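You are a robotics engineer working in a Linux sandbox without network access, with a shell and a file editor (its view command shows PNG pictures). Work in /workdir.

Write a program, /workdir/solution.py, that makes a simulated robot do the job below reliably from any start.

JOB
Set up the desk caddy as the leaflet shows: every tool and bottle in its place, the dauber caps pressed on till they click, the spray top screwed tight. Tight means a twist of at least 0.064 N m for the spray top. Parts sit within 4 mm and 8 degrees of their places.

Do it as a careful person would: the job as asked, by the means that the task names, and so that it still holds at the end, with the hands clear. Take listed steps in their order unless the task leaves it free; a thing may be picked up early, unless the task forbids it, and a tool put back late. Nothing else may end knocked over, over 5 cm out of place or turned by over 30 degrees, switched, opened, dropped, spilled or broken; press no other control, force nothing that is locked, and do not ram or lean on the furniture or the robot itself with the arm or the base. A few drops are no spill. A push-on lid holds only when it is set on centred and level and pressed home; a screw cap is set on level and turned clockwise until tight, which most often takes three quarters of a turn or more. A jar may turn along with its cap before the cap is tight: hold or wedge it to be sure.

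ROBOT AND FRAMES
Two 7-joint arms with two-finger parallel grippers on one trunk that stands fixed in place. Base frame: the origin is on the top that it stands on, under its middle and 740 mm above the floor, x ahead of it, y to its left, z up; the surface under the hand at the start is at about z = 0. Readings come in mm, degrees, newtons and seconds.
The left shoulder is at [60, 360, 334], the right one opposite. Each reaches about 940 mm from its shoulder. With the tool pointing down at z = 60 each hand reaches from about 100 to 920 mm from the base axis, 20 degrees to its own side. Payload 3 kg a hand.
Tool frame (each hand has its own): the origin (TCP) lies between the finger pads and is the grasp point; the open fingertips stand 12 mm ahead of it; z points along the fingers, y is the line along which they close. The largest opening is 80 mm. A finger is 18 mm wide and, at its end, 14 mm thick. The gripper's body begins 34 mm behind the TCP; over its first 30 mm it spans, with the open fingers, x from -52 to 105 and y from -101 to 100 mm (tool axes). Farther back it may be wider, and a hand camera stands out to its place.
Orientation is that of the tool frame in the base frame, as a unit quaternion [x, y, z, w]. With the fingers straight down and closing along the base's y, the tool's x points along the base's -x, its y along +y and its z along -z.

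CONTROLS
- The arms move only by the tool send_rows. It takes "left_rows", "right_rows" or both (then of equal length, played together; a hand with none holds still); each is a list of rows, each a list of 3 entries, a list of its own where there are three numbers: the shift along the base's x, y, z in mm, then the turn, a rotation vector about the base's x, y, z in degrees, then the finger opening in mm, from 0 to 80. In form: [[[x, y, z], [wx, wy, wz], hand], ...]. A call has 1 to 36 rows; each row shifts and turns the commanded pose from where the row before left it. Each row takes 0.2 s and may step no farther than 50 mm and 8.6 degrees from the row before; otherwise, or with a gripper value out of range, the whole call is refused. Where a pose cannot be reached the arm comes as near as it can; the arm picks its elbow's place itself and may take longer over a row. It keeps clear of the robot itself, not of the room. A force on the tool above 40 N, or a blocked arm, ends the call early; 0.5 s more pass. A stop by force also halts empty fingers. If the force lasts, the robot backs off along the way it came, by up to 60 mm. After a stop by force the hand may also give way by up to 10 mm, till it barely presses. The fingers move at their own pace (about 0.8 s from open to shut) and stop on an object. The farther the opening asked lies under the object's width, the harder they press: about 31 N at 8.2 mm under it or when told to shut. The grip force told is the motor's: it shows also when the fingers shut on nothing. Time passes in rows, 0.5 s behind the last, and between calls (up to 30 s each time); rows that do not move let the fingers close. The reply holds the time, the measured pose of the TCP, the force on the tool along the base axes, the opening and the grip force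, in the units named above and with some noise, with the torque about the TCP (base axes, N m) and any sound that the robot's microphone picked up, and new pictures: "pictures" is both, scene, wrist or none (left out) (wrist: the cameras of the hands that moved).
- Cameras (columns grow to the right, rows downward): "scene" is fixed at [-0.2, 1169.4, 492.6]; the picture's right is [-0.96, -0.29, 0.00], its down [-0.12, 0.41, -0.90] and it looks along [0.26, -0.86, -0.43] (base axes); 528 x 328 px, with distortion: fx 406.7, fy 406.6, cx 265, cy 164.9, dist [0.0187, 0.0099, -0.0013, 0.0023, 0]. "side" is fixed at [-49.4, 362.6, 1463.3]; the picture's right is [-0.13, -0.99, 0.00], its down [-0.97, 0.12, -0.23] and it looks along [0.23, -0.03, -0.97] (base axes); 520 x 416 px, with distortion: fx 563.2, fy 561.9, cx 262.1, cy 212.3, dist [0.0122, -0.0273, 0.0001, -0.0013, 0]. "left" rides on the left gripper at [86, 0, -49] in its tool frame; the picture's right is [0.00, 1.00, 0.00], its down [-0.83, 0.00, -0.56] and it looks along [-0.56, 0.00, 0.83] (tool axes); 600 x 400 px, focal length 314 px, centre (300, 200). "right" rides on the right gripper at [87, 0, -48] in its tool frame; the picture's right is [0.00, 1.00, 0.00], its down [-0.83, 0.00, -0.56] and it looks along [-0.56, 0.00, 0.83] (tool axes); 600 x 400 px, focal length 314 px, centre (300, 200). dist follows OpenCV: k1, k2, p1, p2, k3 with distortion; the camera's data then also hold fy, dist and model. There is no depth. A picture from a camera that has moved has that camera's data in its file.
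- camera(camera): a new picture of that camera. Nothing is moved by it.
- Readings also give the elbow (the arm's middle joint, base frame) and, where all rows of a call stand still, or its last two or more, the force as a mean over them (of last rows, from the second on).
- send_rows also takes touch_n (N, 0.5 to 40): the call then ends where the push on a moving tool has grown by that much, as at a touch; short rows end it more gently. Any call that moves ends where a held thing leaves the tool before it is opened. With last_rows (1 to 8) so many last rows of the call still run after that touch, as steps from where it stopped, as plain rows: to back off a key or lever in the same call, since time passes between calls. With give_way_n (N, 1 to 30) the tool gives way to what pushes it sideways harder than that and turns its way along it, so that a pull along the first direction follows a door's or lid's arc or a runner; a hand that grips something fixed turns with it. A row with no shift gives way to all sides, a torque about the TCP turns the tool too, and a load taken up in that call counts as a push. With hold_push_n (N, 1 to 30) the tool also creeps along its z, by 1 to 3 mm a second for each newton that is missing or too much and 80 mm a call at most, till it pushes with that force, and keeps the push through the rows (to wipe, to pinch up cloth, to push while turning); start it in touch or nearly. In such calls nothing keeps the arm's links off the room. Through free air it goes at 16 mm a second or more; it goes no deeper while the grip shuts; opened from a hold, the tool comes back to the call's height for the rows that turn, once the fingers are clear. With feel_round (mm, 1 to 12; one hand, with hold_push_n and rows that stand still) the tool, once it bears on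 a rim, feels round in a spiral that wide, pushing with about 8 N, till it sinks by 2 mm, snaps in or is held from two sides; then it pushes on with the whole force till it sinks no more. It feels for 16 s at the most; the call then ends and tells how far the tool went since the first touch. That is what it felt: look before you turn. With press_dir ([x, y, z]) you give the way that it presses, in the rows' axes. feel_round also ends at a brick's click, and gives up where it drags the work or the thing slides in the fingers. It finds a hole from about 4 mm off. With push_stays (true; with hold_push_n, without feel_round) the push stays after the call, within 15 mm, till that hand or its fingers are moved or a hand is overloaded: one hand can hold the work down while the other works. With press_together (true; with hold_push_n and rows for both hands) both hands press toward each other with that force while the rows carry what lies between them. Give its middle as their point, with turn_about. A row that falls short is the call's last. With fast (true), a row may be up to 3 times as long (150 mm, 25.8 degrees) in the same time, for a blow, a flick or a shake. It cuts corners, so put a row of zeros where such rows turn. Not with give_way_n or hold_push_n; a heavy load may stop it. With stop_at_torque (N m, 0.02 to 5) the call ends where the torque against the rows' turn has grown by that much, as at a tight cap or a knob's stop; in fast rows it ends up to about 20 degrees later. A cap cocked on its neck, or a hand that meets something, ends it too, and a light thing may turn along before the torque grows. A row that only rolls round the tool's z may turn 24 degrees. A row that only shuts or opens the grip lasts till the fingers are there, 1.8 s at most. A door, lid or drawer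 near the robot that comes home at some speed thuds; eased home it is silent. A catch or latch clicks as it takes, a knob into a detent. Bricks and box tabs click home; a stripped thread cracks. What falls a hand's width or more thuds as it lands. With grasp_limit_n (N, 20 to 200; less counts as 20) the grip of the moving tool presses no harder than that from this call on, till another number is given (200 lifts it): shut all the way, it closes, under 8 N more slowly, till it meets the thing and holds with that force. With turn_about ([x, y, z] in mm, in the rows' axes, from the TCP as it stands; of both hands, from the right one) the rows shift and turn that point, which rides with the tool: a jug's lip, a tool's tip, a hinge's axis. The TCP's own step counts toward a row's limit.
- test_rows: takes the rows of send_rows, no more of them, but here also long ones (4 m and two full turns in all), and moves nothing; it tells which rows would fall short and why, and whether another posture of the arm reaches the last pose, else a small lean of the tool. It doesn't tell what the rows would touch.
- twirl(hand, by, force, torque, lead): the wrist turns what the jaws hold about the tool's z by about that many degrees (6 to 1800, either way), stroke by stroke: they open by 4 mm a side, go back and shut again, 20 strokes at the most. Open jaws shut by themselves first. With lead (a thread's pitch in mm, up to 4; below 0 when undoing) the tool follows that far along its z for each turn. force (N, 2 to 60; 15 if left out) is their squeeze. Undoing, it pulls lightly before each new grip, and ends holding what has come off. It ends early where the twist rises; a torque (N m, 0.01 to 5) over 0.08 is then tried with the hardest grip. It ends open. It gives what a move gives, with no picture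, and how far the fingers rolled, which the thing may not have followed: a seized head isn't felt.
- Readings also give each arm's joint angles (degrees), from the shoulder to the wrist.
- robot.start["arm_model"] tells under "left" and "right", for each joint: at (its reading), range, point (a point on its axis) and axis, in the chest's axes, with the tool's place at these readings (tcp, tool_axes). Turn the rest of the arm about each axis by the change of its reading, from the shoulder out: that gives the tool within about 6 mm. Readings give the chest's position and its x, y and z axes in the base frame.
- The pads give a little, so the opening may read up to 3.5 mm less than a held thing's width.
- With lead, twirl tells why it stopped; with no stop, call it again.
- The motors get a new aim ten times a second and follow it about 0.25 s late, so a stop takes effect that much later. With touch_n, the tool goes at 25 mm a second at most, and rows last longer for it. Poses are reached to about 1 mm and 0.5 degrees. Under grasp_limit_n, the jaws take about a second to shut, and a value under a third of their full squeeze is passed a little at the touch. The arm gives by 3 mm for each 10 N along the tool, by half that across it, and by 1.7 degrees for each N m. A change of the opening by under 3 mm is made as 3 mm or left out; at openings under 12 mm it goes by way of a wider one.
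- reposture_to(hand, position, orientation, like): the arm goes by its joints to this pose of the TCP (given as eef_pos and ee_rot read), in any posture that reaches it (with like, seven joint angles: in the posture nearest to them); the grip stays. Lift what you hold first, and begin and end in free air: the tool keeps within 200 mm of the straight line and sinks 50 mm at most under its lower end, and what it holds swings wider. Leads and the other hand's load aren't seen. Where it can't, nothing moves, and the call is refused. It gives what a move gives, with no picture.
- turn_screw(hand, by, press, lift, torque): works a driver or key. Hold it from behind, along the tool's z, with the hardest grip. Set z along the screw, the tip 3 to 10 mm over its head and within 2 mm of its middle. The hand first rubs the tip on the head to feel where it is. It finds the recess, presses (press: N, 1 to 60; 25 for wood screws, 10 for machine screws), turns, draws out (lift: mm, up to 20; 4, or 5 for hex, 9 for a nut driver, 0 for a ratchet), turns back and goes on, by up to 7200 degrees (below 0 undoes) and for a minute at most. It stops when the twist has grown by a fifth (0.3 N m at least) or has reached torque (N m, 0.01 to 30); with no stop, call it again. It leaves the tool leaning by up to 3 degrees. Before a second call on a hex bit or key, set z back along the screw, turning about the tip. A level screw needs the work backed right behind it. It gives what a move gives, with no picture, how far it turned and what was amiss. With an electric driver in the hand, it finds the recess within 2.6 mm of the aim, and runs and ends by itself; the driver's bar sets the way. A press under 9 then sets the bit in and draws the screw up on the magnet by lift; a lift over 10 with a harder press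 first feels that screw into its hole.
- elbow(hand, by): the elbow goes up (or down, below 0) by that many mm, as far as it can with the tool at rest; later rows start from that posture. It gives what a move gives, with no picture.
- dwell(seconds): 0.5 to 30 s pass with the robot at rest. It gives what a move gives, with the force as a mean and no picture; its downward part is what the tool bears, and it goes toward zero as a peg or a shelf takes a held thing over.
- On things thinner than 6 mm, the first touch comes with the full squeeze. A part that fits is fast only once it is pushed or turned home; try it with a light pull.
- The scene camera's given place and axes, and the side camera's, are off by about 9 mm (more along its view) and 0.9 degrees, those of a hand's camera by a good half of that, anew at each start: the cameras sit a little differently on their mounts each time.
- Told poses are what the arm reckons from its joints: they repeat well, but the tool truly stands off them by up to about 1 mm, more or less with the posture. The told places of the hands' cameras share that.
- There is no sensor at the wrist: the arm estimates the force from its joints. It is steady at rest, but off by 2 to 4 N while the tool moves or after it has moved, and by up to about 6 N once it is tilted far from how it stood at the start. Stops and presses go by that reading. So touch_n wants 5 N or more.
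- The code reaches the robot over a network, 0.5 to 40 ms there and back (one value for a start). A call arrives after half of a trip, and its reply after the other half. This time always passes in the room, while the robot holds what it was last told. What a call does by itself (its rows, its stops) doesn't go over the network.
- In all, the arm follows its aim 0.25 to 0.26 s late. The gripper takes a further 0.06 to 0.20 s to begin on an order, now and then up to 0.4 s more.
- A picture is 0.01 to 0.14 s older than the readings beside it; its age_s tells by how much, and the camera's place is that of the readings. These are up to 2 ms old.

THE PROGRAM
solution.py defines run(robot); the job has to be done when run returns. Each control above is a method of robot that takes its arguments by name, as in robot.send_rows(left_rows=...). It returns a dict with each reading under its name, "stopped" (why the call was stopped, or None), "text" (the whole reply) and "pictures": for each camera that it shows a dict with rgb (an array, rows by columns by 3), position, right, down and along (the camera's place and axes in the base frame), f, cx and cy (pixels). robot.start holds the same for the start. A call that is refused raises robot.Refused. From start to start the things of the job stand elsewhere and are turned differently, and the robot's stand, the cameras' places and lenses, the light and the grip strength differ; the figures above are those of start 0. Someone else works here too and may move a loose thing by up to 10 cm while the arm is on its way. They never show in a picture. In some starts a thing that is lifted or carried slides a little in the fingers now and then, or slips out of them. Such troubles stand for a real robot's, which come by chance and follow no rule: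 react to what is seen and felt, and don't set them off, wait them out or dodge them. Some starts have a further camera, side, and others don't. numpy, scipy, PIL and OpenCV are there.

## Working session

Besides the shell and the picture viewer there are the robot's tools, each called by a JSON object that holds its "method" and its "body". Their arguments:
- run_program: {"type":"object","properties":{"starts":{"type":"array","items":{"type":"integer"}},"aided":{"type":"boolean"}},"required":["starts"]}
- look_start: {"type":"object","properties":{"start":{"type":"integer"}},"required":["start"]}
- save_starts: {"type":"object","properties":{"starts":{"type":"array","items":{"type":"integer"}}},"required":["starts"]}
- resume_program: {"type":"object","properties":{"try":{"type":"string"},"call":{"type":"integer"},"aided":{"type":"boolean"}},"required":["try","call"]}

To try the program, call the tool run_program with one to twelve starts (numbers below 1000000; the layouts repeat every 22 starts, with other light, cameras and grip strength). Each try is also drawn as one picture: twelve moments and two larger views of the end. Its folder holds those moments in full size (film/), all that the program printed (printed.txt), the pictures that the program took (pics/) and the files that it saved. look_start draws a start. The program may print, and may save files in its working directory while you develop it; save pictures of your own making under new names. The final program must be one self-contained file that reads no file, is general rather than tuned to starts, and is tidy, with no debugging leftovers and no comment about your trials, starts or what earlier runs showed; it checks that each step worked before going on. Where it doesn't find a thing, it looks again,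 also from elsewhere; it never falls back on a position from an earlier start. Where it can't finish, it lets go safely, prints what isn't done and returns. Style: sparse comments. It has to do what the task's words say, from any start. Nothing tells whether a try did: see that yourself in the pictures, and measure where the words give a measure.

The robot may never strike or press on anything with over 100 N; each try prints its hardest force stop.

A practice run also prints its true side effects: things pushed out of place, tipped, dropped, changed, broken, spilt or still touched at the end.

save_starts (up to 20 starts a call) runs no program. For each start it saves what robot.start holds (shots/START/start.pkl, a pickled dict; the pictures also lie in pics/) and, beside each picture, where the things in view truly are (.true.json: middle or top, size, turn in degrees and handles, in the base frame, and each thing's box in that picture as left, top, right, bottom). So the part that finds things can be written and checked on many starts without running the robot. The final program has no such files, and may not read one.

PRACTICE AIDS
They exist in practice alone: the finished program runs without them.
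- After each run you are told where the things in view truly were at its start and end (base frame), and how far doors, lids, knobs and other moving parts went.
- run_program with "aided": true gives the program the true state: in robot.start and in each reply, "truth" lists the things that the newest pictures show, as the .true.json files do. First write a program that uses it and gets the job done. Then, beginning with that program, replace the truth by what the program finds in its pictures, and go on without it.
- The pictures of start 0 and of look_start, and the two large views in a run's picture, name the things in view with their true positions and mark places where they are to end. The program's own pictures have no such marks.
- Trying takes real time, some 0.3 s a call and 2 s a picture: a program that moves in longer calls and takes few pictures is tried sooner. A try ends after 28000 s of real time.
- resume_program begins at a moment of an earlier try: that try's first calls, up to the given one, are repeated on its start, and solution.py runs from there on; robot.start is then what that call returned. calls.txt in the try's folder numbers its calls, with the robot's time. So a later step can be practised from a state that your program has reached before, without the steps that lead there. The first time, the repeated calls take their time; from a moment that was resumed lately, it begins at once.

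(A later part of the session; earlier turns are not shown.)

```bash
cd /workdir && cat src/60_plan.py
```

```text
# ---------------------------------------------------------------- planning

Route = namedtuple("Route", "cost station rise swings sink")
Pick = namedtuple("Pick", "cost arm grip stations")

TOOLS = (*CUP_HOLES, "ruler", "creaser")
# heights at which a thing may be gripped, the best first, and headings of the hand
HOLDS = {
    **{name: ((55, 63, 48), (0,)) for name in DAUBERS},
    "spritz bottle": ((51, 57, 80, 75, 42), (0,)), "mister": ((66, 76, 54), (0,)), "scrubber": ((46, 39), (0,)),
    "dome brush": ((38,), (0,)), "cap": ((14, 9.5), (0,)), "spray top": ((13.5, 8), (0,)),
    "cup": ((62, 52), (0, 180, 20, -20, 160, 200, 40, -40, 140, 220)), "divider": ((68, 56), (0,)),
    "glue pen": ((88, 94, 102, 108, 60, 45), (0,)), "detail brush": ((88, 94, 102, 60, 45), (0,)),
    "mop brush": ((88, 94, 104, 116, 70, 50), (0,)), "ruler": ((80, 60, 120, 134, 42, 24), (90, 270, 0, 180)),
    "creaser": ((80, 60, 100, 106, 42, 24), (90, 270, 0, 180)),
}
# how far from upright a thing rights itself when it is let go
RIGHTING = {"spray top": 28, "cap": 28}
REST_COST, LAY_COST, PASS_COST = 12.0, 34.0, 9.0
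MEETING_GAP, HOVER = 120, 24
BARE = Relief(np.zeros(GRID_SIZE, np.float32))


def make_grip(shape, pose, cost=0.0, firm=True):
    """The grip with the tool at this pose in the thing's frame, or None if the hand doesn't fit round it there."""
    points = pose.inv()(shape.points[::3])
    x, y, z = abs(points[:, 0]), abs(points[:, 1]), points[:, 2]
    pads = (x < 9) & (z > -6) & (z < 12)
    if not pads.any() or within(PALM, points[z < -30], 3).any():
        return None
    width = 2 * y[pads].max()
    touched = shape.points[::3][pads & (2 * y > width - 1.2)]
    if firm and (np.ptp(touched[:, 2]) < 4 or (2 * y[(x < 11) & (z < 0)] > width + 2).any()):
        return None
    return grip_at(shape, pose, width, cost)


@cache
def grips_of(kind):
    shape, (heights, spins) = SHAPES[kind], HOLDS[kind]
    shifts = [(0, 0, 0), (0, 4, 1), (0, 8, 3)]
    if shape.height < 40:
        shifts += [(aside, back, price + 4) for _, back, price in shifts for aside in (-5, 5)]
    grips = []
    for (rank, height), spin, lean in product(enumerate(heights), spins, np.arange(-90, 91, 7.5)):
        for aside, back, price in shifts + [(0, 11, 8)] * int(abs(lean) == 90):
            pose = Pose(UP * height, tool_axes(spin, lean)).nudged((aside, 0, -back, 0, 0, 0))
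            price += rank / 3 + abs(lean) / (60 if kind in TOOLS else 18) + 1.5 * bool(lean % 15) + (spin % 90 > 0)
            grips.append(make_grip(shape, pose, price))
    if shape.height < 40:
        grips += [make_grip(shape, Pose(shape.centre, tool_axes(0, 90) @ rz(roll)).nudged((0, 0, -5, 0, 0, 0)), 10, False)
                  for roll in (90, -90)]
    return sorted(filter(None, grips), key=lambda grip: grip.cost)


def spins_of(thing):
    """The turns about its own axis that leave a thing as it was."""
    return rz(np.arange(0, 360, 15.0 if thing.shape.order == 0 else 180.0 if thing.kind == "divider" else 360.0))


def levelled(thing, pose):
    """The same pose, with a round thing spun so that its x lies level."""
    if thing.shape.order or pose.tilt() < 20:
        return pose
    return Pose(pose.p, rz(heading(pose.R[:, 2]) + 90) @ rx(pose.tilt()))


def hover_over(thing, pose, grip):
    """How far the hand has to rise from a grip for its fingertips to be above the thing."""
    return float(np.clip(pose(thing.shape.corners)[:, 2].max() + 20 - pose(grip.pose.p)[2], 20, 60))


def ball_gaps(a, b, mine, theirs):
    gaps = norm(a[:, mine, None] - b[:, None, theirs]) - BALL_RADII[mine, None] - BALL_RADII[theirs]
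    return gaps.min((1, 2))


def hands_fit(one, other):
    """Whether two hands can have these grips at once, and come and go."""
    if not -0.75 < one.pose.R[:, 2] @ other.pose.R[:, 2] < 0.55:
        return False
    for a, b in ((one, other), (other, one)):
        cloud = (a.pose.inv() @ b.pose)(np.vstack([PALM_CLOUD, finger_cloud(b.opening)])[::2])
        if within(np.vstack([PALM, finger_boxes(a.opening)]), cloud, 14).any():
            return False
    return True


class Planner:
    def __init__(self, world, arms):
        self.world, self.arms = world, arms
        self.barred = []

    def other(self, arm):
        return next(other for other in self.arms if other is not arm)

    def free_arms(self):
        return [arm for arm in self.arms if not arm.held]

    def room(self, p, R, opening, relief):
        """The price of the narrowest gap between the hand at each pose and what stands around."""
        cost, k = np.full(len(p), np.inf), np.flatnonzero(R[:, 2, 2] < 0.1)
        axes, origin = R.transpose(0, 2, 1).astype(np.float32), p[:, None].astype(np.float32)
        for margin, price in ((2, 8), (4, 3), (8, 1), (14, 0)):
            for cloud, side, above in ((finger_cloud(opening), margin, 0.4 + margin / 20), (PALM_CLOUD, margin + 4, margin + 2)):
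                points = cloud @ axes[k] + origin[k]
                k = k[(points[..., 2] - relief.height(points, side) > above).all(1)]
            cost[k] = price
        return cost

    def strain(self, arm, q, relief, beside=None, hands_meet=False):
        """The price of each posture for being near a joint's end, the robot or the room."""
        other = self.other(arm)
        balls = arm.chain.balls(q)
        fore, every = BALL_LINKS >= 5, BALL_LINKS >= 0
        gap = ball_gaps(balls, balls, fore, BALL_LINKS <= 2)
        for theirs in other.chain.balls(np.atleast_2d(other.far_berth.posture if beside is None else beside))[:, None]:
            gap = np.minimum(gap, ball_gaps(balls, theirs, (BALL_LINKS >= 3) & ~IN_HAND, every) - 12)
            gap = np.minimum(gap, ball_gaps(balls, theirs, IN_HAND, ~IN_HAND if hands_meet else every) - 10)
        for size, margin in ((BALL_RADII < 50, 54), (BALL_RADII >= 50, 66)):
            k = size & (BALL_LINKS >= 4) & ~IN_HAND
            gap = np.minimum(gap, (balls[:, k, 2] - 0.9 * BALL_RADII[k] - relief.height(balls[:, k], margin)).min(1))
        slack = arm.chain.slack(q)
        cost = np.maximum(0, 20 - slack) / 6 + np.maximum(0, 40 - gap) / 12 + abs(q[:, 2]) / 150
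        return np.where((slack > 2) & (gap > 5), cost, np.inf)

    def stations(self, arm, p, R, opening, relief, rise, cost=0.0, beside=None):
        """Those of the tool's poses that the arm can take and rise from, by their index, the best first."""
        cost = cost + self.room(p, R, opening, relief)
        for barred_arm, tool in self.barred:
            cost[(barred_arm is arm) & (norm(p - tool.p) < 8) & ((R * tool.R).sum((1, 2)) > 2.96)] = np.inf
        k = np.flatnonzero(np.isfinite(cost) & (norm(p - 150 * R[:, :, 2] - arm.chain.shoulder) < 830))
        if not len(k):
            return {}
        q, ok = arm.chain.postures(p[k], R[k])
        k, q = np.repeat(k, ok.sum(1)), q[ok]
        if not len(k):
            return {}
        high, ok = arm.chain.solve(q, p[k] + rise * UP, R[k], 5)
        strain = np.maximum(*(self.strain(arm, v, relief, beside) for v in (q, high))) + np.where(ok, 0, np.inf)
        best = {}
        for i in np.argsort(cost[k] + strain):
            if np.isfinite(strain[i]):
                best.setdefault(k[i], Station(cost[k[i]] + strain[i], Pose(p[k[i]], R[k[i]]), q[i], strain[i]))
        return best

    def stations_for(self, arm, thing, pose, grip, relief, rise, level=False):
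        R = pose.R @ spins_of(thing)
        p, R = pose.p + R @ grip.pose.p, R @ grip.pose.R
        cost = np.where(abs(R[:, 2, 1]) > 0.3, np.inf, 6 * abs(R[:, 2, 1])) if level else 0.0
        return list(self.stations(arm, p, R, grip.opening, relief, rise, cost).values())

    def viewpoints(self, arm, target, distances, taken=(), beside=None):
        """Stations from which the hand's camera looks at a point, unlike the views already taken.

        beside: postures of the other arm, the first of which must not hide the point."""
        yaw, lean, far = (v.ravel() for v in np.meshgrid(np.arange(0, 360, 30.0), (34.0, 17.0, 0.0, -17.0), distances))
        R = tool_axes(yaw, lean)
        ray = R @ EYE.R[:, 2]
        eye = target - far[:, None] * ray
        cost = abs(lean - (34 if beside is None else -17)) / 25 + (far - distances[0]) / 60
        for view in taken:
            cost += 6 * np.exp(-(norm(ray - unit(target - view.pose.p)) / 0.55) ** 2)
        relief = self.world.relief(self.other(arm).held)
        cost += 6 * np.array([relief.hides(target[None] + 15 * UP, e)[0] for e in eye])
        if beside is not None:
            offsets = self.other(arm).chain.balls(beside[:1])[0] - target
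            along = np.clip(-ray @ offsets.T, 0, far[:, None])
            gap = (norm(offsets + along[..., None] * ray[:, None]) - BALL_RADII).min(1)
            cost += np.where(gap > 0, np.maximum(0, 40 - gap) / 10, np.inf)
        relief = Relief(relief.widened[0] + 25)
        return list(self.stations(arm, eye - R @ EYE.p, R, 80, relief, 10, cost, beside).values())

    def press_points(self, arm, top):
        """Stations with the shut fingertips on a point."""
        yaw, lean = (v.ravel() for v in np.meshgrid(np.arange(0, 360, 15.0), (0.0, 15.0, -15.0, 30.0, -30.0)))
        R = tool_axes(yaw, lean)
        p = top - np.einsum("nij,nj->ni", R, np.c_[-9 * np.sign(lean), 0 * lean, 12 + 0 * lean])
        return list(self.stations(arm, p + 3 * UP, R, 0, self.world.relief(), 20, abs(lean) / 4).values())

    def push_points(self, arm, thing, shift):
        """Stations with the shut fingertips behind a thing, from which they can push it along by this shift."""
        way, points = unit(shift), thing.pose(thing.shape.corners)
        spin, lean = (v.ravel() for v in np.meshgrid(np.arange(0, 360, 30.0), np.arange(-45, 46, 15.0)))
        R = tool_axes(heading(way) + spin, lean)
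        tips = finger_cloud(0) @ R.transpose(0, 2, 1)
        z = points[:, 2].min() + 2.5 - tips[..., 2].min(1)
        ahead = np.where(tips[..., 2] + z[:, None] < points[:, 2].max() + 3, tips @ way, -np.inf).max(1)
        rear = thing.centre + way * (((points - thing.centre) @ way).min() - 7)
        p = (rear - ahead[:, None] * way - 8 * R[:, :, 2]) * (1, 1, 0) + z[:, None] * UP
        p -= way * np.maximum(0, -8 * R[:, :, 2] @ way)[:, None]
        others, cost = self.world.relief(thing), abs(lean) / 15 + 2.0 * (spin % 90 > 0)
        cost += np.max([self.room(p + share * shift, R, 0, others) for share in (0.25, 0.5, 0.75)], 0)
        ends = self.stations(arm, p + shift, R, 0, others, 40, cost)
        cost = np.array([ends[k].cost if k in ends else np.inf for k in range(len(p))])
        return list(self.stations(arm, p, R, 0, self.world.relief(), 40, cost).values())

    def meeting(self, giver, grip, taken, back):
        """Stations in the air for a hand-over, each that far back along its fingers, or None."""
        taker, relief = self.other(giver), self.world.relief(giver.held)
        a, b = grip.pose.R[:, 2], taken.pose.R[:, 2]
        own = np.c_[unit(np.cross(a + b, a - b)), unit(b - a), unit(a + b)]
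        u = DICE.uniform(-1, 1, (240, 6))
        R = rz(90 * (giver.side - 1) + 50 * u[:, 0]) @ ry(60 * u[:, 1]) @ rx(25 * u[:, 2]) @ DOWN @ own.T
        p = (430, 0, 290) + (90, 130, 90) * u[:, 3:] - R @ (grip.pose.p + taken.pose.p) / 2
        load = giver.held.shape.points[::60] @ R.transpose(0, 2, 1) + p[:, None]
        cost = np.where((load[..., 2] > relief.height(load, 24) + 50).all(1), u[:, 5], np.inf)
        ends = []
        for arm, tool in ((giver, grip.pose), (taker, taken.pose)):
            ends.append(self.stations(arm, p + R @ tool.p, R @ tool.R, 80, relief, 10, cost))
            cost = np.where(np.isin(np.arange(len(p)), list(ends[0])), 0, np.inf)
        for k in sorted(ends[1], key=lambda k: ends[0][k].cost + ends[1][k].cost)[:20]:
            pair = []
            for arm, mine, theirs in ((giver, ends[0][k], ends[1][k]), (taker, ends[1][k], ends[0][k])):
                tool = backed(mine.tool, back)
                q, ok = arm.chain.solve(mine.posture[None], tool.p[None], tool.R[None], 8)
                strain = self.strain(arm, np.vstack([mine.posture, q]), relief, theirs.posture, True).max()
                if ok[0] and strain < 4 and not any(x is arm and norm(t.p - tool.p) < 8 for x, t in self.barred):
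                    pair.append(Station(0.0, tool, q[0], 0.0))
            if len(pair) == 2:
                return pair
        return None

    def low_routes(self, arm, stations, hover, cloud, relief):
        """Ways by rows, no higher than need be."""
        start, share = arm.pose, np.linspace(0, 1, 13)
        routes, paths = [], []
        for station in stations:
            goal = station.tool
            short = twist(goal.R @ start.R.T)
            for sweep in (short, short - 360 * np.sign(short)):
                if abs(sweep) > 300:
                    continue
                R = rz(sweep * share) @ rotmat(share[:, None] * rotvec(rz(-sweep) @ goal.R @ start.R.T)) @ start.R
                around = cloud @ R.transpose(0, 2, 1)
                for bulge in (0, 90, 200, -90):
                    p = start.p + share[:, None] * (goal.raised(hover).p - start.p)
                    p[:, 0] += bulge * np.sin(np.pi * share)
                    needs = [((relief.height(around + p[:, None], margin) - around[..., 2]).max() + 22, price)
                             for margin, price in ((24, 0), (8, 2), (4, 5))]
                    price, cruise = min((price + need / 60, need) for need, price in needs)
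                    if cruise < 480:
                        p[:, 2] = np.maximum(p[:, 2], cruise)
                        cost = station.cost - station.strain + price + abs(sweep) / 150 + abs(bulge) / 120
                        across = [Pose(*pose) for pose in zip(p, R)]
                        routes.append(Route(cost, station, [across[0], *across, across[-1], goal.raised(hover)], (), ()))
                        paths.append([start.towards(across[0], 0.5), *across,
                                      *(across[-1].towards(goal, s) for s in (0.35, 0.7, 1))])
        if not routes:
            return []
        q, strain = np.tile(arm.posture, (len(routes), 1)), []
        for poses in zip(*paths):
            q, ok = arm.chain.solve(q, np.array([a.p for a in poses]), np.array([a.R for a in poses]), 4)
            strain.append(self.strain(arm, q, relief, self.other(arm).posture) + np.where(ok, 0, np.inf))
        strain = 0.7 * strain[-1] + 0.3 * np.max(strain, 0)
        return [route._replace(cost=route.cost + s) for route, s in zip(routes, strain) if np.isfinite(s)]

    def clear_swings(self, arm, a, b, cloud, relief, level):
        """Which of the straight ways by the joints, from the postures a to b, keep clear and keep the load so level."""
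        a, b = np.broadcast_arrays(np.atleast_2d(a), np.atleast_2d(b))
        k, up = np.arange(len(a)), arm.pose.R[2]
        for share in np.arange(1, 23) * 14 % 23 / 23:
            if len(k):
                q = a[k] + share * (b - a)[k]
                p, R = arm.chain.tool(q)
                points = cloud @ R.transpose(0, 2, 1) + p[:, None]
                clear = (points[..., 2] - relief.height(points, 24) > 40).all(1) & (R[:, 2] @ up > level)
                k = k[clear & np.isfinite(self.strain(arm, q, relief, self.other(arm).posture))]
        return np.isin(np.arange(len(a)), k)

    def perches(self, arm, pose, posture, cloud, relief):
        """Poses high above this one, or above and aside, that the arm gets to in a straight line."""
        outward = unit((pose.p - arm.chain.shoulder) * (1, 1, 0))
        heights = np.unique(np.maximum(pose.p[2], (170, 240, 300, 360, 420)))
        asides = [out * outward for out in (0, 70, 150, -90)] + [rz(way) @ outward * 200 for way in (45, -45, 0)]
        p = np.array([pose.at_height(z).p + aside for z in heights for aside in asides])
        R, q, ok = np.tile(pose.R, (len(p), 1, 1)), np.tile(posture, (len(p), 1)), True
        for share in (0.1, 0.2, 0.35, 0.5, 0.75, 1):
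            at = pose.p + share * (p - pose.p)
            q, reached = arm.chain.solve(q, at, R, 4)
            points = (cloud @ pose.R.T)[None] + at[:, None]
            clear = (points[..., 2] > relief.height(points, 8) + 8).all(1) | (norm((p - pose.p)[:, :2]) < 1)
            ok &= reached & clear & np.isfinite(self.strain(arm, q, relief, self.other(arm).posture))
        ok |= norm(p - pose.p) < 1
        first = {p[k, 2]: k for k in np.flatnonzero(ok)[::-1]}
        return [(Pose(p[k], pose.R), q[k]) for k in first.values()]

    def swings(self, arm, a, b, cloud, relief, level, roundabout):
        """Postures by way of which the arm gets from one to another, or None."""
        def clear(one, other):
            return self.clear_swings(arm, one, other, cloud, relief, level)

        if not roundabout:
            return [b] if clear(a, b)[0] else None
        u = DICE.random((2, 160, 1))
        vias = a + (1.2 * u[0] - 0.1) * (b - a)
        raised = vias * (1, 0, 0, 0, 0, 0, 1) + (0, -20, 0, 135, 0, 65, 0) + np.outer(vias[:, 2], (0.7, 0, 0, 0, 0, 0, 0))
        vias += np.sqrt(u[1]) * (raised - vias) + DICE.normal(0, 10, vias.shape)
        vias = vias[arm.chain.slack(vias) > 8]
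        first, last = vias[clear(a, vias)], vias[clear(vias, b)]
        ways = [[via, b] for via in first[clear(first, b)]]
        if not ways and len(first) and len(last):
            first, last = DICE.choice(first, 200), DICE.choice(last, 200)
            ways = [[one, other, b] for one, other, ok in zip(first, last, clear(first, last)) if ok]
        return min(ways, key=lambda way: norm(np.diff([a, *way], axis=0)).sum(), default=None)

    def high_route(self, arm, station, hover, cloud, relief, roundabout):
        """A way by the joints, above everything, which ends in the station's own posture."""
        ends = [self.perches(arm, arm.pose, arm.posture, cloud, relief),
                self.perches(arm, station.tool.raised(hover), station.posture, cloud, relief)]
        pairs = sorted(product(*ends), key=lambda pair: sum(abs(pose.p[2] - 250) for pose, _ in pair))
        level = min(0.6, station.tool.R[2] @ arm.pose.R[2] - 0.3) if arm.held else -2
        for (rise, a), (sink, b) in pairs[::-max(1, len(pairs) // 3)] if roundabout else pairs:
            way = self.swings(arm, a, b, cloud, relief, level, roundabout)
            if way:
                stops = [stop for leg in pairwise([a, *way]) for stop in arm.chain.hops(*leg)]
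                cost = station.cost + (10 if arm.held else 4) + len(stops)
                return Route(cost, station, [rise], stops, [sink, station.tool.raised(hover)])
        return None

    def routes(self, arm, stations, hover, opening, roundabout=False):
        relief, cloud, now = self.world.relief(arm.held), arm.cloud(opening)[::2], arm.pose.R
        near = sorted(stations, key=lambda s: s.cost + norm(rotvec(s.tool.R @ now.T)) / 120)[:5]
        routes = self.low_routes(arm, near, hover, cloud, relief)
        for station in stations[:3]:
            if station.cost + 5 < min((route.cost for route in routes), default=np.inf) or roundabout:
                route = None if roundabout else self.high_route(arm, station, hover, cloud, relief, False)
                routes += filter(None, [route or self.high_route(arm, station, hover, cloud, relief, True)])
        return sorted(routes, key=lambda route: route.cost)


class Errand:
    """The ways of bringing one thing to its seat: straight, from hand to hand, or with a rest on the desk.

    Without a seat, the thing only goes to a free spot."""

    def __init__(self, planner, thing, seat=None, relief=None):
        self.planner, self.thing, self.seat = planner, thing, seat
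        self.relief = relief or planner.world.relief(thing)
        self.grips = grips_of(thing.kind)
        self.known = {}

    def recall(self, key, work):
            self.known[key] = work()

    def seatings(self, arm, grip):
        askew = grip.pose.R[2, 2] > -0.98 or norm(grip.pose.p[:2]) > 3
        if not self.seat or (self.thing.kind == "spray top" and askew):
            return []
        return self.recall((arm.name, grip), lambda: self.planner.stations_for(
            arm, self.thing, self.seat, grip, self.relief, SEATS[self.thing.name].depth + HOVER))

    def seating_cost(self, arm, grip):
        stations = self.seatings(arm, grip)
        return stations[0].cost if stations else np.inf

    def takers(self, arm, relayed=False):
        """The grips that this arm can take the thing over with, to seat it or to hand it back, with their cost."""
        def priced():
            if relayed:
                grips = [grip for grip in self.grips if grip.cost < 3.6 and abs(grip.pose.R[2, 2]) < 0.1]
                costs = [self.passing_cost(arm, grip, False) for grip in grips]
            else:
                grips = [grip for grip in self.grips if grip.cost < 5.5]
                costs = [self.seating_cost(arm, grip) for grip in grips]
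            pairs = [(grip.cost + cost, grip) for grip, cost in zip(grips, costs) if np.isfinite(cost)]
            return sorted(pairs, key=lambda pair: pair[0])[:60]

        return self.recall((arm.name, relayed), priced)

    def passes(self, arm, grip, relays=True):
        """Grips for the other hand to take the thing over with, the best first."""
        for relayed in (False, True)[:1 + relays] if self.seat and self.thing.kind in TOOLS else ():
            for (cost, taker), spin in product(self.takers(self.planner.other(arm), relayed), spins_of(self.thing)[::3]):
                turned = taker._replace(pose=Pose(R=spin) @ taker.pose)
                if hands_fit(grip, turned):
                    yield cost + PASS_COST, turned

    def passing_cost(self, arm, grip, relays=True):
        return next(self.passes(arm, grip, relays), (np.inf,))[0]

    def rest_poses(self):
        """Poses over the origin in which the thing may be put down, with their cost and the pose that it ends in."""
        shape, slant = self.thing.shape, RIGHTING.get(self.thing.kind, 0)
        poses = [(REST_COST if tilt == 0 else LAY_COST, shape.resting(tilt), shape.resting(tilt)) for tilt in shape.rests]
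        poses += [(REST_COST + tilt / 10, shape.resting(tilt), shape.resting(0)) for tilt in (slant / 2, slant) if slant]
        if self.thing.kind == "divider":
            return []
        return sorted(poses, key=lambda pose: pose[0])

    def rest_choices(self, grip):
        choices = []
        for cost, pose, end in self.rest_poses():
            R = pose.R @ spins_of(self.thing)
            p, R = pose.p + R @ grip.pose.p, R @ grip.pose.R
            room = self.planner.room(p, R, grip.opening, BARE) + np.where(abs(R[:, 2, 1]) > 0.3, np.inf, 0)
            if np.isfinite(room).any():
                choices.append((cost + room.min(), pose, end))
        return sorted(choices, key=lambda choice: choice[0])

    def resting_cost(self, grip):
        return min((choice[0] for choice in self.rest_choices(grip)), default=np.inf)

    def freedom(self):
        """How far each cell of the desk is from the nearest other thing."""
        return cv2.distanceTransform((self.relief.widened[0] == 0).astype(np.uint8), cv2.DIST_L2, 3) * CELL

    def free_spots(self):
        """Places on the desk with room around them, the best first."""
        spots = np.mgrid[160:560:20, -600:800:20, 0:1].reshape(3, -1).T.astype(float)
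        room = self.freedom()[cells(spots)] - self.thing.shape.reach
        way = norm(spots - self.thing.centre * (1, 1, 0)) + norm(spots - self.planner.world["caddy"].pose.p)
        cost = np.where(room > 20, np.maximum(0, 110 - room) / 10 + way / 300, np.inf)
        while np.isfinite(cost).any():
            spot = spots[cost.argmin()]
            yield spot
            cost[norm(spots - spot) < 70] = np.inf

    def rest(self, arm, grip):
        """Stations for putting the thing down so that it can go on from there, with its pose then, or None."""
        options = []
        for (_, pose, end), spot in product(self.rest_choices(grip)[:2], islice(self.free_spots(), 10)):
            for yaw in (0,) if pose.tilt() < 1 and not self.thing.shape.order else range(0, 360, 45):
                at = flat_pose(*spot, yaw)
                stations = self.planner.stations_for(arm, self.thing, at @ pose, grip, self.relief, 40, True)
                if stations:
                    options.append((stations[0].cost + len(options) / 6, stations, at @ pose, at @ end))
            if len(options) > 30:
                break
        best = np.inf, None
        for cost, stations, pose, end in sorted(options, key=lambda option: option[0])[:12]:
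            if cost + 2 < best[0]:
                cost += min(self.pick(end, end.tilt() > 20).cost, 200) if self.seat else 0
                best = min(best, (cost, (stations, pose)), key=lambda option: option[0])
        return best[1]

    def pick_stations(self, arm, pose, grip):
        return self.planner.stations_for(arm, self.thing, pose, grip, self.relief, hover_over(self.thing, pose, grip), True)

    def pick(self, supposed=None, relays=True):
        """The arm, the grip and the stations with which the best whole way begins, from its pose or a supposed one."""
        pose = levelled(self.thing, supposed or self.thing.pose)
        best, options = Pick(np.inf, None, None, []), []
        for grip, arm in product(self.grips, self.planner.arms if supposed else self.planner.free_arms()):
            cost = grip.cost + 0.7 * arm.parked
            stations = self.pick_stations(arm, pose, grip) if cost < best.cost - 1 else None
            if stations:
                options.append(Pick(cost + stations[0].cost, arm, grip, stations))
                onward = self.seating_cost(arm, grip) if self.seat else self.resting_cost(grip) - REST_COST
                best = min(best, options[-1]._replace(cost=options[-1].cost + onward), key=lambda pick: pick.cost)
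        for option in sorted(options, key=lambda pick: pick.cost)[:60] if relays and self.seat else ():
            if option.cost + PASS_COST + 3 < best.cost:
                onward = min(self.resting_cost(option.grip), self.passing_cost(option.arm, option.grip))
                best = min(best, option._replace(cost=option.cost + onward), key=lambda pick: pick.cost)
        return best

    def within_reach(self):
        pose = levelled(self.thing, self.thing.pose)
        return any(self.pick_stations(arm, pose, grip) for grip, arm in product(self.grips, self.planner.arms))

    def shove(self):
        """An arm, its stations and the shift that push the thing to where a hand gets at it, or None."""
        thing, free, options = self.thing, self.freedom(), []
        points = thing.pose(thing.shape.points[::10])
        for way, length in product(rz(np.arange(0, 360, 15.0))[:, :, 0], (40, 80, 120)):
            swept = points + way * np.linspace(8, length + 15, 12)[:, None, None]
            if (swept[..., 2] > self.relief.height(swept) - 1.5).all():
                rolls = norm(np.cross(way, thing.pose.R[:, 2])) * (thing.pose.tilt() > 20 and not thing.shape.order)
                options.append((4 * rolls + length / 40 - min(free[cells(swept[-1])].min(), 60) / 15, length * way))
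        for (_, shift), arm in product(sorted(options, key=lambda option: option[0]), self.planner.free_arms()):
            stations = self.planner.push_points(arm, thing, shift)
            if stations and self.pick(thing.pose.shifted(shift - 7 * unit(shift))).arm:
                return arm, stations, shift
        return None
```

```bash
cd /workdir && cat src/75_lookout.py
```

```text
# ---------------------------------------------------------------- looking

CERTAIN, SURE, LIKELY = 0.45, 0.38, 0.15
SURVEY = [(440, y) for y in (665, 475, 285, 95)] + [(200, y) for y in (95, 285, 475, 665)]


def around(point, by):
    return np.maximum(point[:2] - by, DESK[0]), np.minimum(point[:2] + by, DESK[1])


class Lookout:
    def __init__(self, pilot):
        self.pilot, self.planner = pilot, pilot.planner
        self.world, self.arms = self.planner.world, self.planner.arms

    def survey(self, height=420):
        """Pictures of the whole desk from above, by one arm after the other."""
        views = []
        for arm in self.arms:
            for x, y in SURVEY:
                for yaw in (0, -35, 35, -70):
                    R = tool_axes(yaw * arm.side, 34)
                    tool = Pose((x, y * arm.side, height) - R @ EYE.p, R)
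                    q, ok = (v[0] for v in arm.chain.postures(tool.p[None], R[None]))
                    ok &= arm.chain.slack(q) > 4
                    if ok.any() and arm.swing(tool, q[ok.argmax()]):
                        views.append(arm.look())
                        break
            arm.swing(arm.berth.tool, arm.berth.posture)
        return views

    def look_at(self, point, distances=(240, 320, 400), taken=(), arms=None, beside=None):
        """A new view of a point, by the free hand that has it easiest."""
        options = []
        for arm in arms or self.planner.free_arms():
            stations = self.planner.viewpoints(arm, point, distances, taken, beside)
            if stations:
                options.append((stations[0].cost + 2 * arm.parked, arm, stations))
        if not options:
            raise Setback("there is nowhere to look from")
        _, arm, stations = min(options, key=lambda option: option[0])
        self.pilot.travel(arm, stations, opening=80, alone=beside is None)
        return arm.look()

    def calibrate(self, views, *slacks):
        caddy, cameras = self.world["caddy"], [arm.camera for arm in self.arms]
        for slack in slacks:
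            caddy.pose, _ = fit(caddy.shape, caddy.pose, views, (10, 10, 0, 0, 0, 5), slack=slack, cameras=cameras)
            for camera in cameras:
                place_by_fingers([view for view in views if view.camera is camera][:8])

    def take_stock(self):
        """Finds the caddy, learns on it how the cameras sit, and finds all the rest."""
        world, caddy = self.world, self.world["caddy"]
        for arm in self.arms:
            arm.glide(arm.pose.at_height(380))
        for arm in self.arms:
            arm.swing(arm.berth.tool, arm.berth.posture)
        for height in (420, 500):
            views = self.survey(height)
            caddy.pose, sure = world.find(caddy, views)
            if sure > 0.2:
                break
        else:
            raise Setback("the caddy is nowhere to be seen")
        self.calibrate(views, 10, 6, 3, 2)
        world.map_clutter(views)
        self.find_leaflet(views)
        for arm in self.arms[::-1]:
            close = []
            for _ in range(2):
                with suppress(Setback):
                    close.append(self.look_at(caddy.pose(UP * 30), (240, 300, 380, 460), close, [arm]))
            views += close
            self.calibrate(views, 3, 1.5)
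        self.find_all(views)

    def find_leaflet(self, views):
        leaflet, y = self.world["leaflet"], self.world["caddy"].pose.p[1]
        pose, sure = self.world.find(leaflet, views, ((400, y - 300), (800, y + 300)))
        if sure > 0.2:
            leaflet.pose, self.world.wall = pose, pose(leaflet.shape.corners)[:, 0].max()

    def find_all(self, views):
        world = self.world
        for name in (*STANDS, "cup", *WELLS, *CAPS, "spray top"):
            thing = world[name]
            if thing.pose is None:
                pose, sure = world.find(thing, views, shape=LOADED.get(name))
                thing.pose = pose if sure > SURE else None
                for rider, place in STANDS.get(name, {}).items() if thing.pose else ():
                    pose, sure = world.settle(world[rider], thing.pose @ place, views, world.relief(clutter=False), 2)
                    if sure > LIKELY:
                        world[rider].pose, world[rider].host = pose, thing
        world.map_clutter(views)

    def sight(self, thing, views, enough=CERTAIN):
        """Tells whether the views show the thing about where it should be, and notes exactly where."""
        pose, sure = self.world.settle(thing, thing.pose, views, self.world.relief(thing, clutter=False))
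        if sure > enough:
            self.world.move(thing, pose)
            thing.doubted = False
            if thing.kind == "cup" and thing.seated and abs(twist(pose.R @ self.world.seat(thing).R.T)) > 6:
                thing.host = None
        return sure > enough

    def audit(self, view):
        """Notes what the view should show and doesn't."""
        world = self.world
        for thing in world.things.values():
            loose = thing.host is None and thing.pose is not None and all(arm.held is not thing for arm in self.arms)
            if loose and thing.name != "leaflet" and norm(thing.centre - view.pose.p) < 450:
                like, seen = world.likeness(thing, thing.pose, [view], world.relief(thing, clutter=False))
                thing.doubted |= bool(seen > 0.2 and like < LIKELY)

    def spot(self, thing, views, area):
        """Looks for a thing in the views: where it was, on its stand, or standing or lying anywhere in the area."""
        world = self.world
        if thing.pose is not None:
            if self.sight(thing, views):
                return True
            stand = thing.host if thing.host and thing.host.name in STANDS else None
            if stand and self.spot(stand, views, area) and self.sight(thing, views, LIKELY):
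                return True
        best, sure = None, SURE
        for floor, tilt in product((0, 30, 14, FLOOR) if thing.name in SEATS else (0,), thing.shape.rests):
            pose, surer = world.find(thing, views, area, [thing.shape.resting(tilt, floor)])
            if surer > sure:
                best, sure = pose, surer + 0.03
        if thing.pose is not None and self.sight(thing, views, LIKELY if best is None else sure - 0.1):
            return True
        if best is not None:
            world.place(thing, best)
        return best is not None

    def seek(self, thing):
        """Looks for a thing from several sides where it was last, then all over the desk."""
        views, near = [], thing.last_place if thing.pose is None else thing.centre
        for reach in (150, 200, 300) if near is not None else ():
            with suppress(Setback):
                views.append(self.look_at(near * (1, 1, 0), (180 + reach, 260 + reach), views))
            if len(views) > 1 and self.spot(thing, views, around(near, reach + thing.shape.reach)):
                return
        for arm in self.arms:
            self.pilot.park(arm)
        if not self.spot(thing, self.survey(), DESK):
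            self.world.lose(thing, near)
            raise Impasse(f"the {thing.name} is nowhere to be seen")

    def check_hold(self, arm, views):
        """Measures how the thing sits in the fingers; it may have slid there."""
        thing, (hold, level), own = arm.held, arm.taken, views[0].camera is arm.camera
        frame, relief = arm.pose @ level, self.world.relief(thing, *self.world.riders(thing), clutter=False)
        if own and thing.kind in TOOLS:
            return

        def fitted(pose, sigma):
            pose, support = fit(thing.shape, pose, views, sigma, frame, relief.hides, 2.0 if own else 3.0)
            return pose, support * self.world.likeness(thing, pose, views, relief)[0]

        sideways = 0.2 if own else 1.5
        pose, sure = fitted(arm.pose @ hold, (1.5, 0.2, 0.4, 0.3, 0.5, 0.3) if own else (2, 1.5, 2, 0.7, 1.5, 0.7))
        slid, _ = polish(thing.shape, pose, views, (10, 0.5, 10, 0.5, 8, 0.5), frame, rounds=7, count=200)
        slid, surer = fitted(slid, (3, sideways, 3, 0.3, 3, 0.3))
        far = norm(slid(thing.shape.corners) - pose(thing.shape.corners)).max() > 4
        if far and surer > sure + (0.12 if own else 0.04):
            pose, sure, arm.taken = slid, surer, (arm.pose.inv() @ slid, level)
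        if sure < 0.1 and arm.width < 2:
            raise Dropped(arm)
        arm.hold, thing.pose = arm.pose.inv() @ pose, pose

    def caddy_in(self, views, held):
        """The caddy's pose as these views have it, with their cameras' errors."""
        caddy = self.world["caddy"]
        hidden = self.world.relief(held, caddy, clutter=False).hides
        views = [view.without(held.pose(held.shape.points[::5])) for view in views]
        return fit(caddy.shape, caddy.pose, views, (2, 2, 1, 0.3, 0.3, 1), hidden=hidden, slack=2.0)[0]

    def witness(self, arm, goal):
        """Views by the other hand of what this one holds over its seat, brought in line with each other."""
        low, _ = arm.chain.solve(arm.posture[None], goal.p[None], goal.R[None], 8)
        views, other = [], self.planner.other(arm)
        for _ in range(3 * (not other.held)):
            with suppress(Setback):
                if len(views) < 2:
                    view = self.look_at(arm.held.pose.p, (220, 280, 340, 420, 500), views, [other], np.r_[[arm.posture], low])
                    views.append(view.without(*arm.screens(), edge=3))
        for view in views[1:]:
            view.told = self.caddy_in(views[:1], arm.held) @ self.caddy_in([view], arm.held).inv() @ view.told
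        return views

    def sight_seat(self, thing, views):
        """Where the held thing belongs, as these views show it, or None if they don't."""
        world, caddy = self.world, self.world["caddy"]
        host, views = world[SEATS[thing.name].host], [view.without(thing.pose(thing.shape.points[::5])) for view in views]
        if not self.sight(caddy, views, LIKELY):
            return None
        pose = self.caddy_in(views, thing)
        if host is not caddy:
            relief, sigma = world.relief(thing, host, clutter=False), (1, 1, 0.1, 0.05, 0.05, 3 * host.shape.order)
            pose = fit(host.shape, pose @ caddy.pose.inv() @ host.pose, views, sigma, hidden=relief.hides, slack=2)[0]
            like, seen = world.likeness(host, pose, views, relief)
            if seen > 0.05 and like < LIKELY:
                return None
        seat = pose @ SEATS[thing.name].place
        return flat_pose(*seat.p, twist(seat.R))

    def inspect(self):
        """Looks the caddy over, and doubts what doesn't show in its seat."""
        world, views = self.world, []
        for _ in range(3):
            with suppress(Setback):
                views.append(self.look_at(world["caddy"].pose(UP * 40), (280, 340, 400), views))
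        for thing in world.things.values():
            if thing.seated:
                like, seen = world.likeness(thing, thing.pose, views, world.relief(thing, clutter=False))
                thing.doubted = bool(seen > 0.1 and like < 2 * LIKELY)
```

```bash
cd /workdir && cat src/80_job.py
```

```text
# ---------------------------------------------------------------- the job

PITCH, TIGHT = 3.0, 0.09


class Job:
    def __init__(self, robot):
        readings = dict(robot.start)
        self.arms = [Arm(name, robot, readings) for name in HANDS]
        self.world = World([arm.chain.shoulder for arm in self.arms])
        self.planner = Planner(self.world, self.arms)
        self.pilot = Pilot(self.planner)
        self.lookout = Lookout(self.pilot)
        self.things = [self.world[name] for name in SEATS]

    def holder(self, thing):
        return next((arm for arm in self.arms if arm.held is thing), None)

    def done(self, thing):
        return thing.seated and not thing.doubted and (thing.fast or thing.kind not in ("cap", "spray top"))

    def take(self, thing, pick):
        arm, grip, planned = pick.arm, pick.grip, levelled(thing, thing.pose)
        hover = hover_over(thing, planned, grip)
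        station = self.pilot.travel(arm, pick.stations, hover, grip.opening)
        hold, view = station.tool.inv() @ planned, arm.look()
        found = self.lookout.spot(thing, [view], around(thing.centre, 120))
        goal = levelled(thing, thing.pose) @ hold.inv()
        self.lookout.audit(view)
        thing.doubted = not found or norm(goal.p - station.tool.p) > 12
        if thing.doubted or norm(goal.p - station.tool.p) > 6 or norm(rotvec(goal.R @ station.tool.R.T)) > 8:
            raise Setback("it isn't where it was")
        if arm.feel((goal.raised(hover - 2), 5), (goal, 5)) and arm.pose.p[2] > goal.p[2] + 2:
            self.planner.barred.append((arm, station.tool))
            raise Setback("the hand met something")
        off = arm.pose.inv()(goal.p) * (1, 0, 1)
        arm.grasp(thing, hold.shifted(off), grip.width)
        self.lookout.check_hold(arm, [arm.glide(arm.pose.raised(hover), mm=10, look=True)])

    def shove(self, thing, arm, stations, shift):
        """Pushes a thing along the desk with the shut fingertips."""
        station = self.pilot.travel(arm, stations, 40, 0)
        arm.set_fingers(0)
        if not arm.feel((station.tool, 5)):
            arm.feel((station.tool.shifted(shift), 4), force=10)
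        near, back = thing.centre + (arm.pose.p - station.tool.p) * (1, 1, 0), arm.pose.shifted(-6 * unit(shift))
        self.world.lose(thing, near)
        arm.glide(back, back.raised(40), mm=10)

    def hand_over(self, giver, taken, stations):
        thing, taker, opening = giver.held, self.planner.other(giver), taken.opening + 12
        self.pilot.travel(giver, stations[:1])
        self.pilot.travel(taker, stations[1:], opening=opening, alone=False)
        giver.glide(backed(stations[0].tool, -MEETING_GAP))

        def seen_from(tool):
            return taker.glide(tool, look=True).without(*giver.screens(), edge=3)

        try:
            views = [seen_from(stations[1].tool @ Pose((0, aside, 0))) for aside in (-35, 35)]
            self.lookout.check_hold(giver, views)
            goal = thing.pose @ taken.pose
            if not hands_fit(giver.grip(), taken) or not taker.can_glide(stations[1].tool, backed(goal, 45), goal):
                raise Setback("the hands can't meet")
            taker.glide(stations[1].tool)
            views.append(seen_from(backed(goal, 45)))
            goal = fit(thing.shape, thing.pose, views, (1, 1, 1, 0.5, 0.5, 0.5), slack=1.5)[0] @ taken.pose
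            if taker.feel((goal, 5)):
                raise Setback("the hand met something")
            taker.grasp(thing, taken.pose.inv().shifted(taker.pose.inv()(goal.p) * (1, 0, 1)), taken.width)
        except Setback:
            self.planner.barred.append((taker, stations[1].tool))
            taker.set_fingers(opening)
            taker.glide(stations[1].tool)
            raise
        giver.let_go(giver.grip().opening + 10)
        giver.glide(stations[0].tool)
        taker.glide(backed(taker.pose, 50))

    def release(self, arm):
        """Lets go of what has been set down, and gives the view from above it."""
        thing, grip = arm.held, arm.grip()
        arm.ease()
        arm.let_go(grip.opening)
        return arm.glide(arm.pose.raised(hover_over(thing, thing.pose, grip)), mm=15, look=True)

    def put_down(self, arm, stations, pose):
        thing = arm.held
        self.pilot.travel(arm, stations, 40)
        self.lookout.check_hold(arm, [arm.look()])
        low = thing.pose(thing.shape.corners)[:, 2].min()
        arm.feel((arm.pose.raised(5 - low), 4), (arm.pose.raised(-low - 5), 1.5), force=6)
        view = self.release(arm)
        near = thing.centre
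        self.world.lose(thing, near)
        self.lookout.spot(thing, [view], around(near, 40))

    def aim(self, arm, station):
        """The tool's pose with the held thing in its seat, by a fresh look at both, and whether its own camera looked."""
        thing, seat = arm.held, None
        own = thing.kind not in TOOLS and arm.sees(self.world.seat(thing)(UP * SEATS[thing.name].depth))
        for own in (True, False) if own and not thing.balks else (False, True):
            views = [arm.look()] if own else self.lookout.witness(arm, station.tool)
            if views:
                self.lookout.check_hold(arm, views)
                seat = self.lookout.sight_seat(thing, views)
            if seat:
                break
        else:
            host = self.world[SEATS[thing.name].host]
            host.doubted = self.world["caddy"].doubted = True
            raise Setback(f"the {host.name} doesn't look as it should")
        if thing.shape.order:
            R = min(seat.R @ spins_of(thing), key=lambda R: norm(rotvec(R @ thing.pose.R.T)))
        else:
            R = aligned(thing.pose.R[:, 2], UP) @ thing.pose.R
        return Pose(seat.p, R) @ arm.hold.inv(), own

    def insert(self, arm, stations):
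        thing = arm.held
        host, depth = self.world[SEATS[thing.name].host], SEATS[thing.name].depth
        station = self.pilot.travel(arm, stations, depth + HOVER)
        for _ in range(3):
            goal, own = self.aim(arm, station)
            if norm(goal.p - station.tool.p) > 10 or norm(rotvec(goal.R @ station.tool.R.T)) > 6:
                raise Setback("it has shifted in the fingers")
            above = goal.raised(depth + 12)
            if not own or (norm((above.p - arm.pose.p)[:2]) < 3 and norm(rotvec(goal.R @ arm.pose.R.T)) < 1.5):
                break
            arm.glide(above, mm=10)
        arm.feel((goal.raised(depth + 9), 4), (goal.raised(depth + 3), 2), (goal.raised(depth - 5), 2),
                 *[(goal.raised(4), 5)] * (depth > 14), (goal.raised(-5), 2))
        if arm.pose.p[2] - goal.p[2] > 3 and (thing.kind not in CUP_HOLES or thing.balks):
            arm.push(arm.still(10), 10, feel_round=4)
            arm.feel((arm.pose.at_height(goal.p[2] - 5), 3))
        if abs(arm.pose.p[2] - goal.p[2]) > 3:
            thing.balks += 1
            arm.ease()
            arm.glide(arm.pose.at_height(goal.p[2] + depth + HOVER), mm=10)
            raise Setback("it won't go in")
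        thing.fast = self.screw(arm) if thing.kind == "spray top" else "snap" in arm.heard
        view = self.release(arm)
        thing.pose, thing.host = self.world.seat(thing), host
        thing.doubted = thing.kind == "cup" or not (thing.kind in TOOLS or self.lookout.sight(thing, [view], LIKELY))

    def press(self, cap):
        """Pushes a cap home with the shut fingertips."""
        top = cap.pose(UP * cap.shape.height)
        options = [(stations[0].cost + 3 * arm.parked, arm, stations) for arm in self.arms
                   if (stations := self.planner.press_points(arm, top))]
        if not options:
            raise Setback("no hand gets at it")
        _, arm, stations = min(options, key=lambda option: option[0])
        station = self.pilot.travel(arm, stations, 10, 0)
        arm.set_fingers(0)
        arm.heard = ""
        arm.feel((station.tool.raised(-9), 2))
        for _ in range(2):
            if "snap" not in arm.heard:
                arm.push(arm.still(12), 30)
        cap.fast = "snap" in arm.heard
        arm.ease()
        arm.glide(station.tool.raised(10), mm=10)
        if not cap.fast:
            raise Setback("it didn't click")

    def screw(self, arm):
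        """Turns the top on its neck, pushing so that the bottle stands fast; tells whether it ended tight."""
        start, opening = arm.pose, arm.width + 7
        relief = self.world.relief(arm.held, self.world["spritz bottle"])

        def rolled(angle, sunk=0.0):
            return Pose(start.p - sunk * UP, rz(angle) @ start.R)

        def free(sense):
            for angle in range(15, 135, 15):
                tool = rolled(sense * angle, 6)
                if np.isinf(self.planner.room(tool.p[None], tool.R[None], 16, relief)[0]) or not arm.can_glide(rolled(sense * angle)):
                    return angle - 15
            return 120

        fore = free(-1)
        back = min(free(1), 120 - fore) if fore < 120 else 0
        angle, total, push, loose = 0, 0, 18, []
        while total < 2200 and fore + back > 0:
            arm.push(arm.still(5), push)
            before, torques = arm.pose.p[2], []
            for _ in range((angle + fore) // 15):
                arm.push([[[0, 0, 0], [0, 0, -7.5], 0]] * 2, push)
                torques.append(float(arm.reading("wrist_torque")[2]))
            total += angle + fore
            sinking = before - arm.pose.p[2] > 0.4 * PITCH * (angle + fore) / 360
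            if total < 400:
                loose += torques
            elif not sinking and np.mean(torques) - np.mean(loose) > TIGHT:
                return True
            elif not sinking:
                push = min(push + 4, 28)
            arm.ease()
            thing = arm.held
            arm.let_go(opening)
            angle = back
            arm.glide(rolled(angle, min(7, PITCH * total / 360)))
            arm.grasp(thing, arm.hold, opening - 7)
        return False

    def carry_on(self, arm, errand):
        """One step onward with what the hand holds."""
        grip = arm.grip()
        stations = errand.seatings(arm, grip)
        direct = stations[0].cost if stations else np.inf
        for cost, taken in islice(errand.passes(arm, grip), 12) if direct > PASS_COST + 3 else ():
            meeting = self.planner.meeting(arm, grip, taken, MEETING_GAP) if cost + 2 < direct else None
            if meeting:
                return self.hand_over(arm, taken, meeting)
        rest = errand.rest(arm, grip) if errand.resting_cost(grip) + 3 < direct else None
        if rest:
            return self.put_down(arm, *rest)
        if not stations:
            raise Setback("there is nowhere to put it")
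        return self.insert(arm, stations)

    def blocker(self, thing):
        """A loose thing that is in the way of taking this one."""
        loose = [other for other in self.things if other is not thing and other.pose is not None and other.host is None
                 and norm(other.centre - thing.centre) < 180]
        loose.sort(key=lambda other: norm(other.centre - thing.centre))
        for count in range(1, 4):
            for others in combinations(loose, count):
                if Errand(self.planner, thing, relief=self.world.relief(thing, *others)).within_reach():
                    return others[0]
        return None

    def step(self, thing, to_seat):
        """Does the next thing that this one needs."""
        needed = (self.world["caddy"], self.world[SEATS[thing.name].host], thing)
        for other in self.world.things.values():
            if other.doubted or (other.pose is None and other in needed):
                return self.lookout.seek(other)
        if thing.seated and thing.kind == "cap":
            return self.press(thing)
        errand = Errand(self.planner, thing, self.world.seat(thing) if to_seat else None)
        arm = self.holder(thing)
        if arm:
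            return self.carry_on(arm, errand)
        pick = errand.pick()
        if pick.arm:
            return self.take(thing, pick)
        blocker = self.blocker(thing)
        if blocker:
            return self.set_aside(blocker)
        shove = errand.shove()
        if not shove:
            raise Impasse("no hand gets at it")
        return self.shove(thing, *shove)

    def persist(self, thing, to_seat, finished):
        setbacks = 0
        for _ in range(24):
            if finished():
                return
            try:
                self.step(thing, to_seat)
            except Setback as setback:
                print(f"{thing.name}: {setback}")
                self.recover(setback)
                setbacks += 1
                if setbacks > 7 or isinstance(setback, Impasse):
                    break
        for arm in self.arms:
            if arm.held:
                self.abandon(arm)

    def set_aside(self, thing):
        place = thing.centre
        self.persist(thing, False, lambda: thing.pose is not None and not self.holder(thing) and norm(thing.centre - place) > 40)

    def recover(self, setback):
        if isinstance(setback, Dropped):
            arm, thing = setback.arm, setback.arm.held
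            self.world.lose(thing, arm.pose.p)
            arm.let_go(arm.opening + 20)
            arm.call("dwell", seconds=5)
        for arm in self.arms:
            if not arm.held and not arm.parked and arm.pose.p[2] < 120:
                with suppress(Setback):
                    if arm.opening == 0 and arm.width > 1:
                        arm.set_fingers(arm.width + 10)
                    arm.glide(arm.pose.raised(20), mm=10)

    def abandon(self, arm):
        """Sets down what can't be brought to its seat."""
        for _ in range(3):
            try:
                rest = arm.held and Errand(self.planner, arm.held).rest(arm, arm.grip())
                if rest:
                    self.put_down(arm, *rest)
            except Setback as setback:
                self.recover(setback)
        if arm.held:
            thing = arm.held
            with suppress(Setback):
                arm.feel((arm.pose.at_height(10), 5))
                self.release(arm)
            arm.held = None
            self.world.lose(thing, arm.pose.p)

    def clear_ways(self, first):
        """Moves aside what would be out of reach once the things before it, from this one on, stand in the caddy."""
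        start = self.things.index(first)
        for k, thing in list(enumerate(self.things))[start + 1:]:
            if thing.pose is not None and not thing.seated:
                then = self.world.relief(thing, as_seated=self.things[start:k])
                if not Errand(self.planner, thing, relief=then).within_reach() and (
                        Errand(self.planner, thing).within_reach() or (start and self.blocker(thing))):
                    self.set_aside(thing)

    def work(self):
        self.lookout.take_stock()
        for _ in range(3):
            for thing in self.things:
                host = self.world[SEATS[thing.name].host]
                if not self.done(thing) and (host.seated or host.name == "caddy"):
                    if thing in self.things[:2]:
                        self.clear_ways(thing)
                    self.planner.barred.clear()
                    self.persist(thing, True, lambda: self.done(thing))
            self.lookout.inspect()
            if all(map(self.done, self.things)):
                break

    def withdraw(self):
        for arm in self.arms:
            with suppress(Setback):
                self.pilot.park(arm)


def run(robot):
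    job = Job(robot)
    try:
        job.work()
    except Setback as setback:
        print(f"Stopped: {setback}")
    job.withdraw()
    left = [thing.name for thing in job.things if not job.done(thing)]
    print("Not done: " + ", ".join(left) if left else "The caddy is set up.")
```

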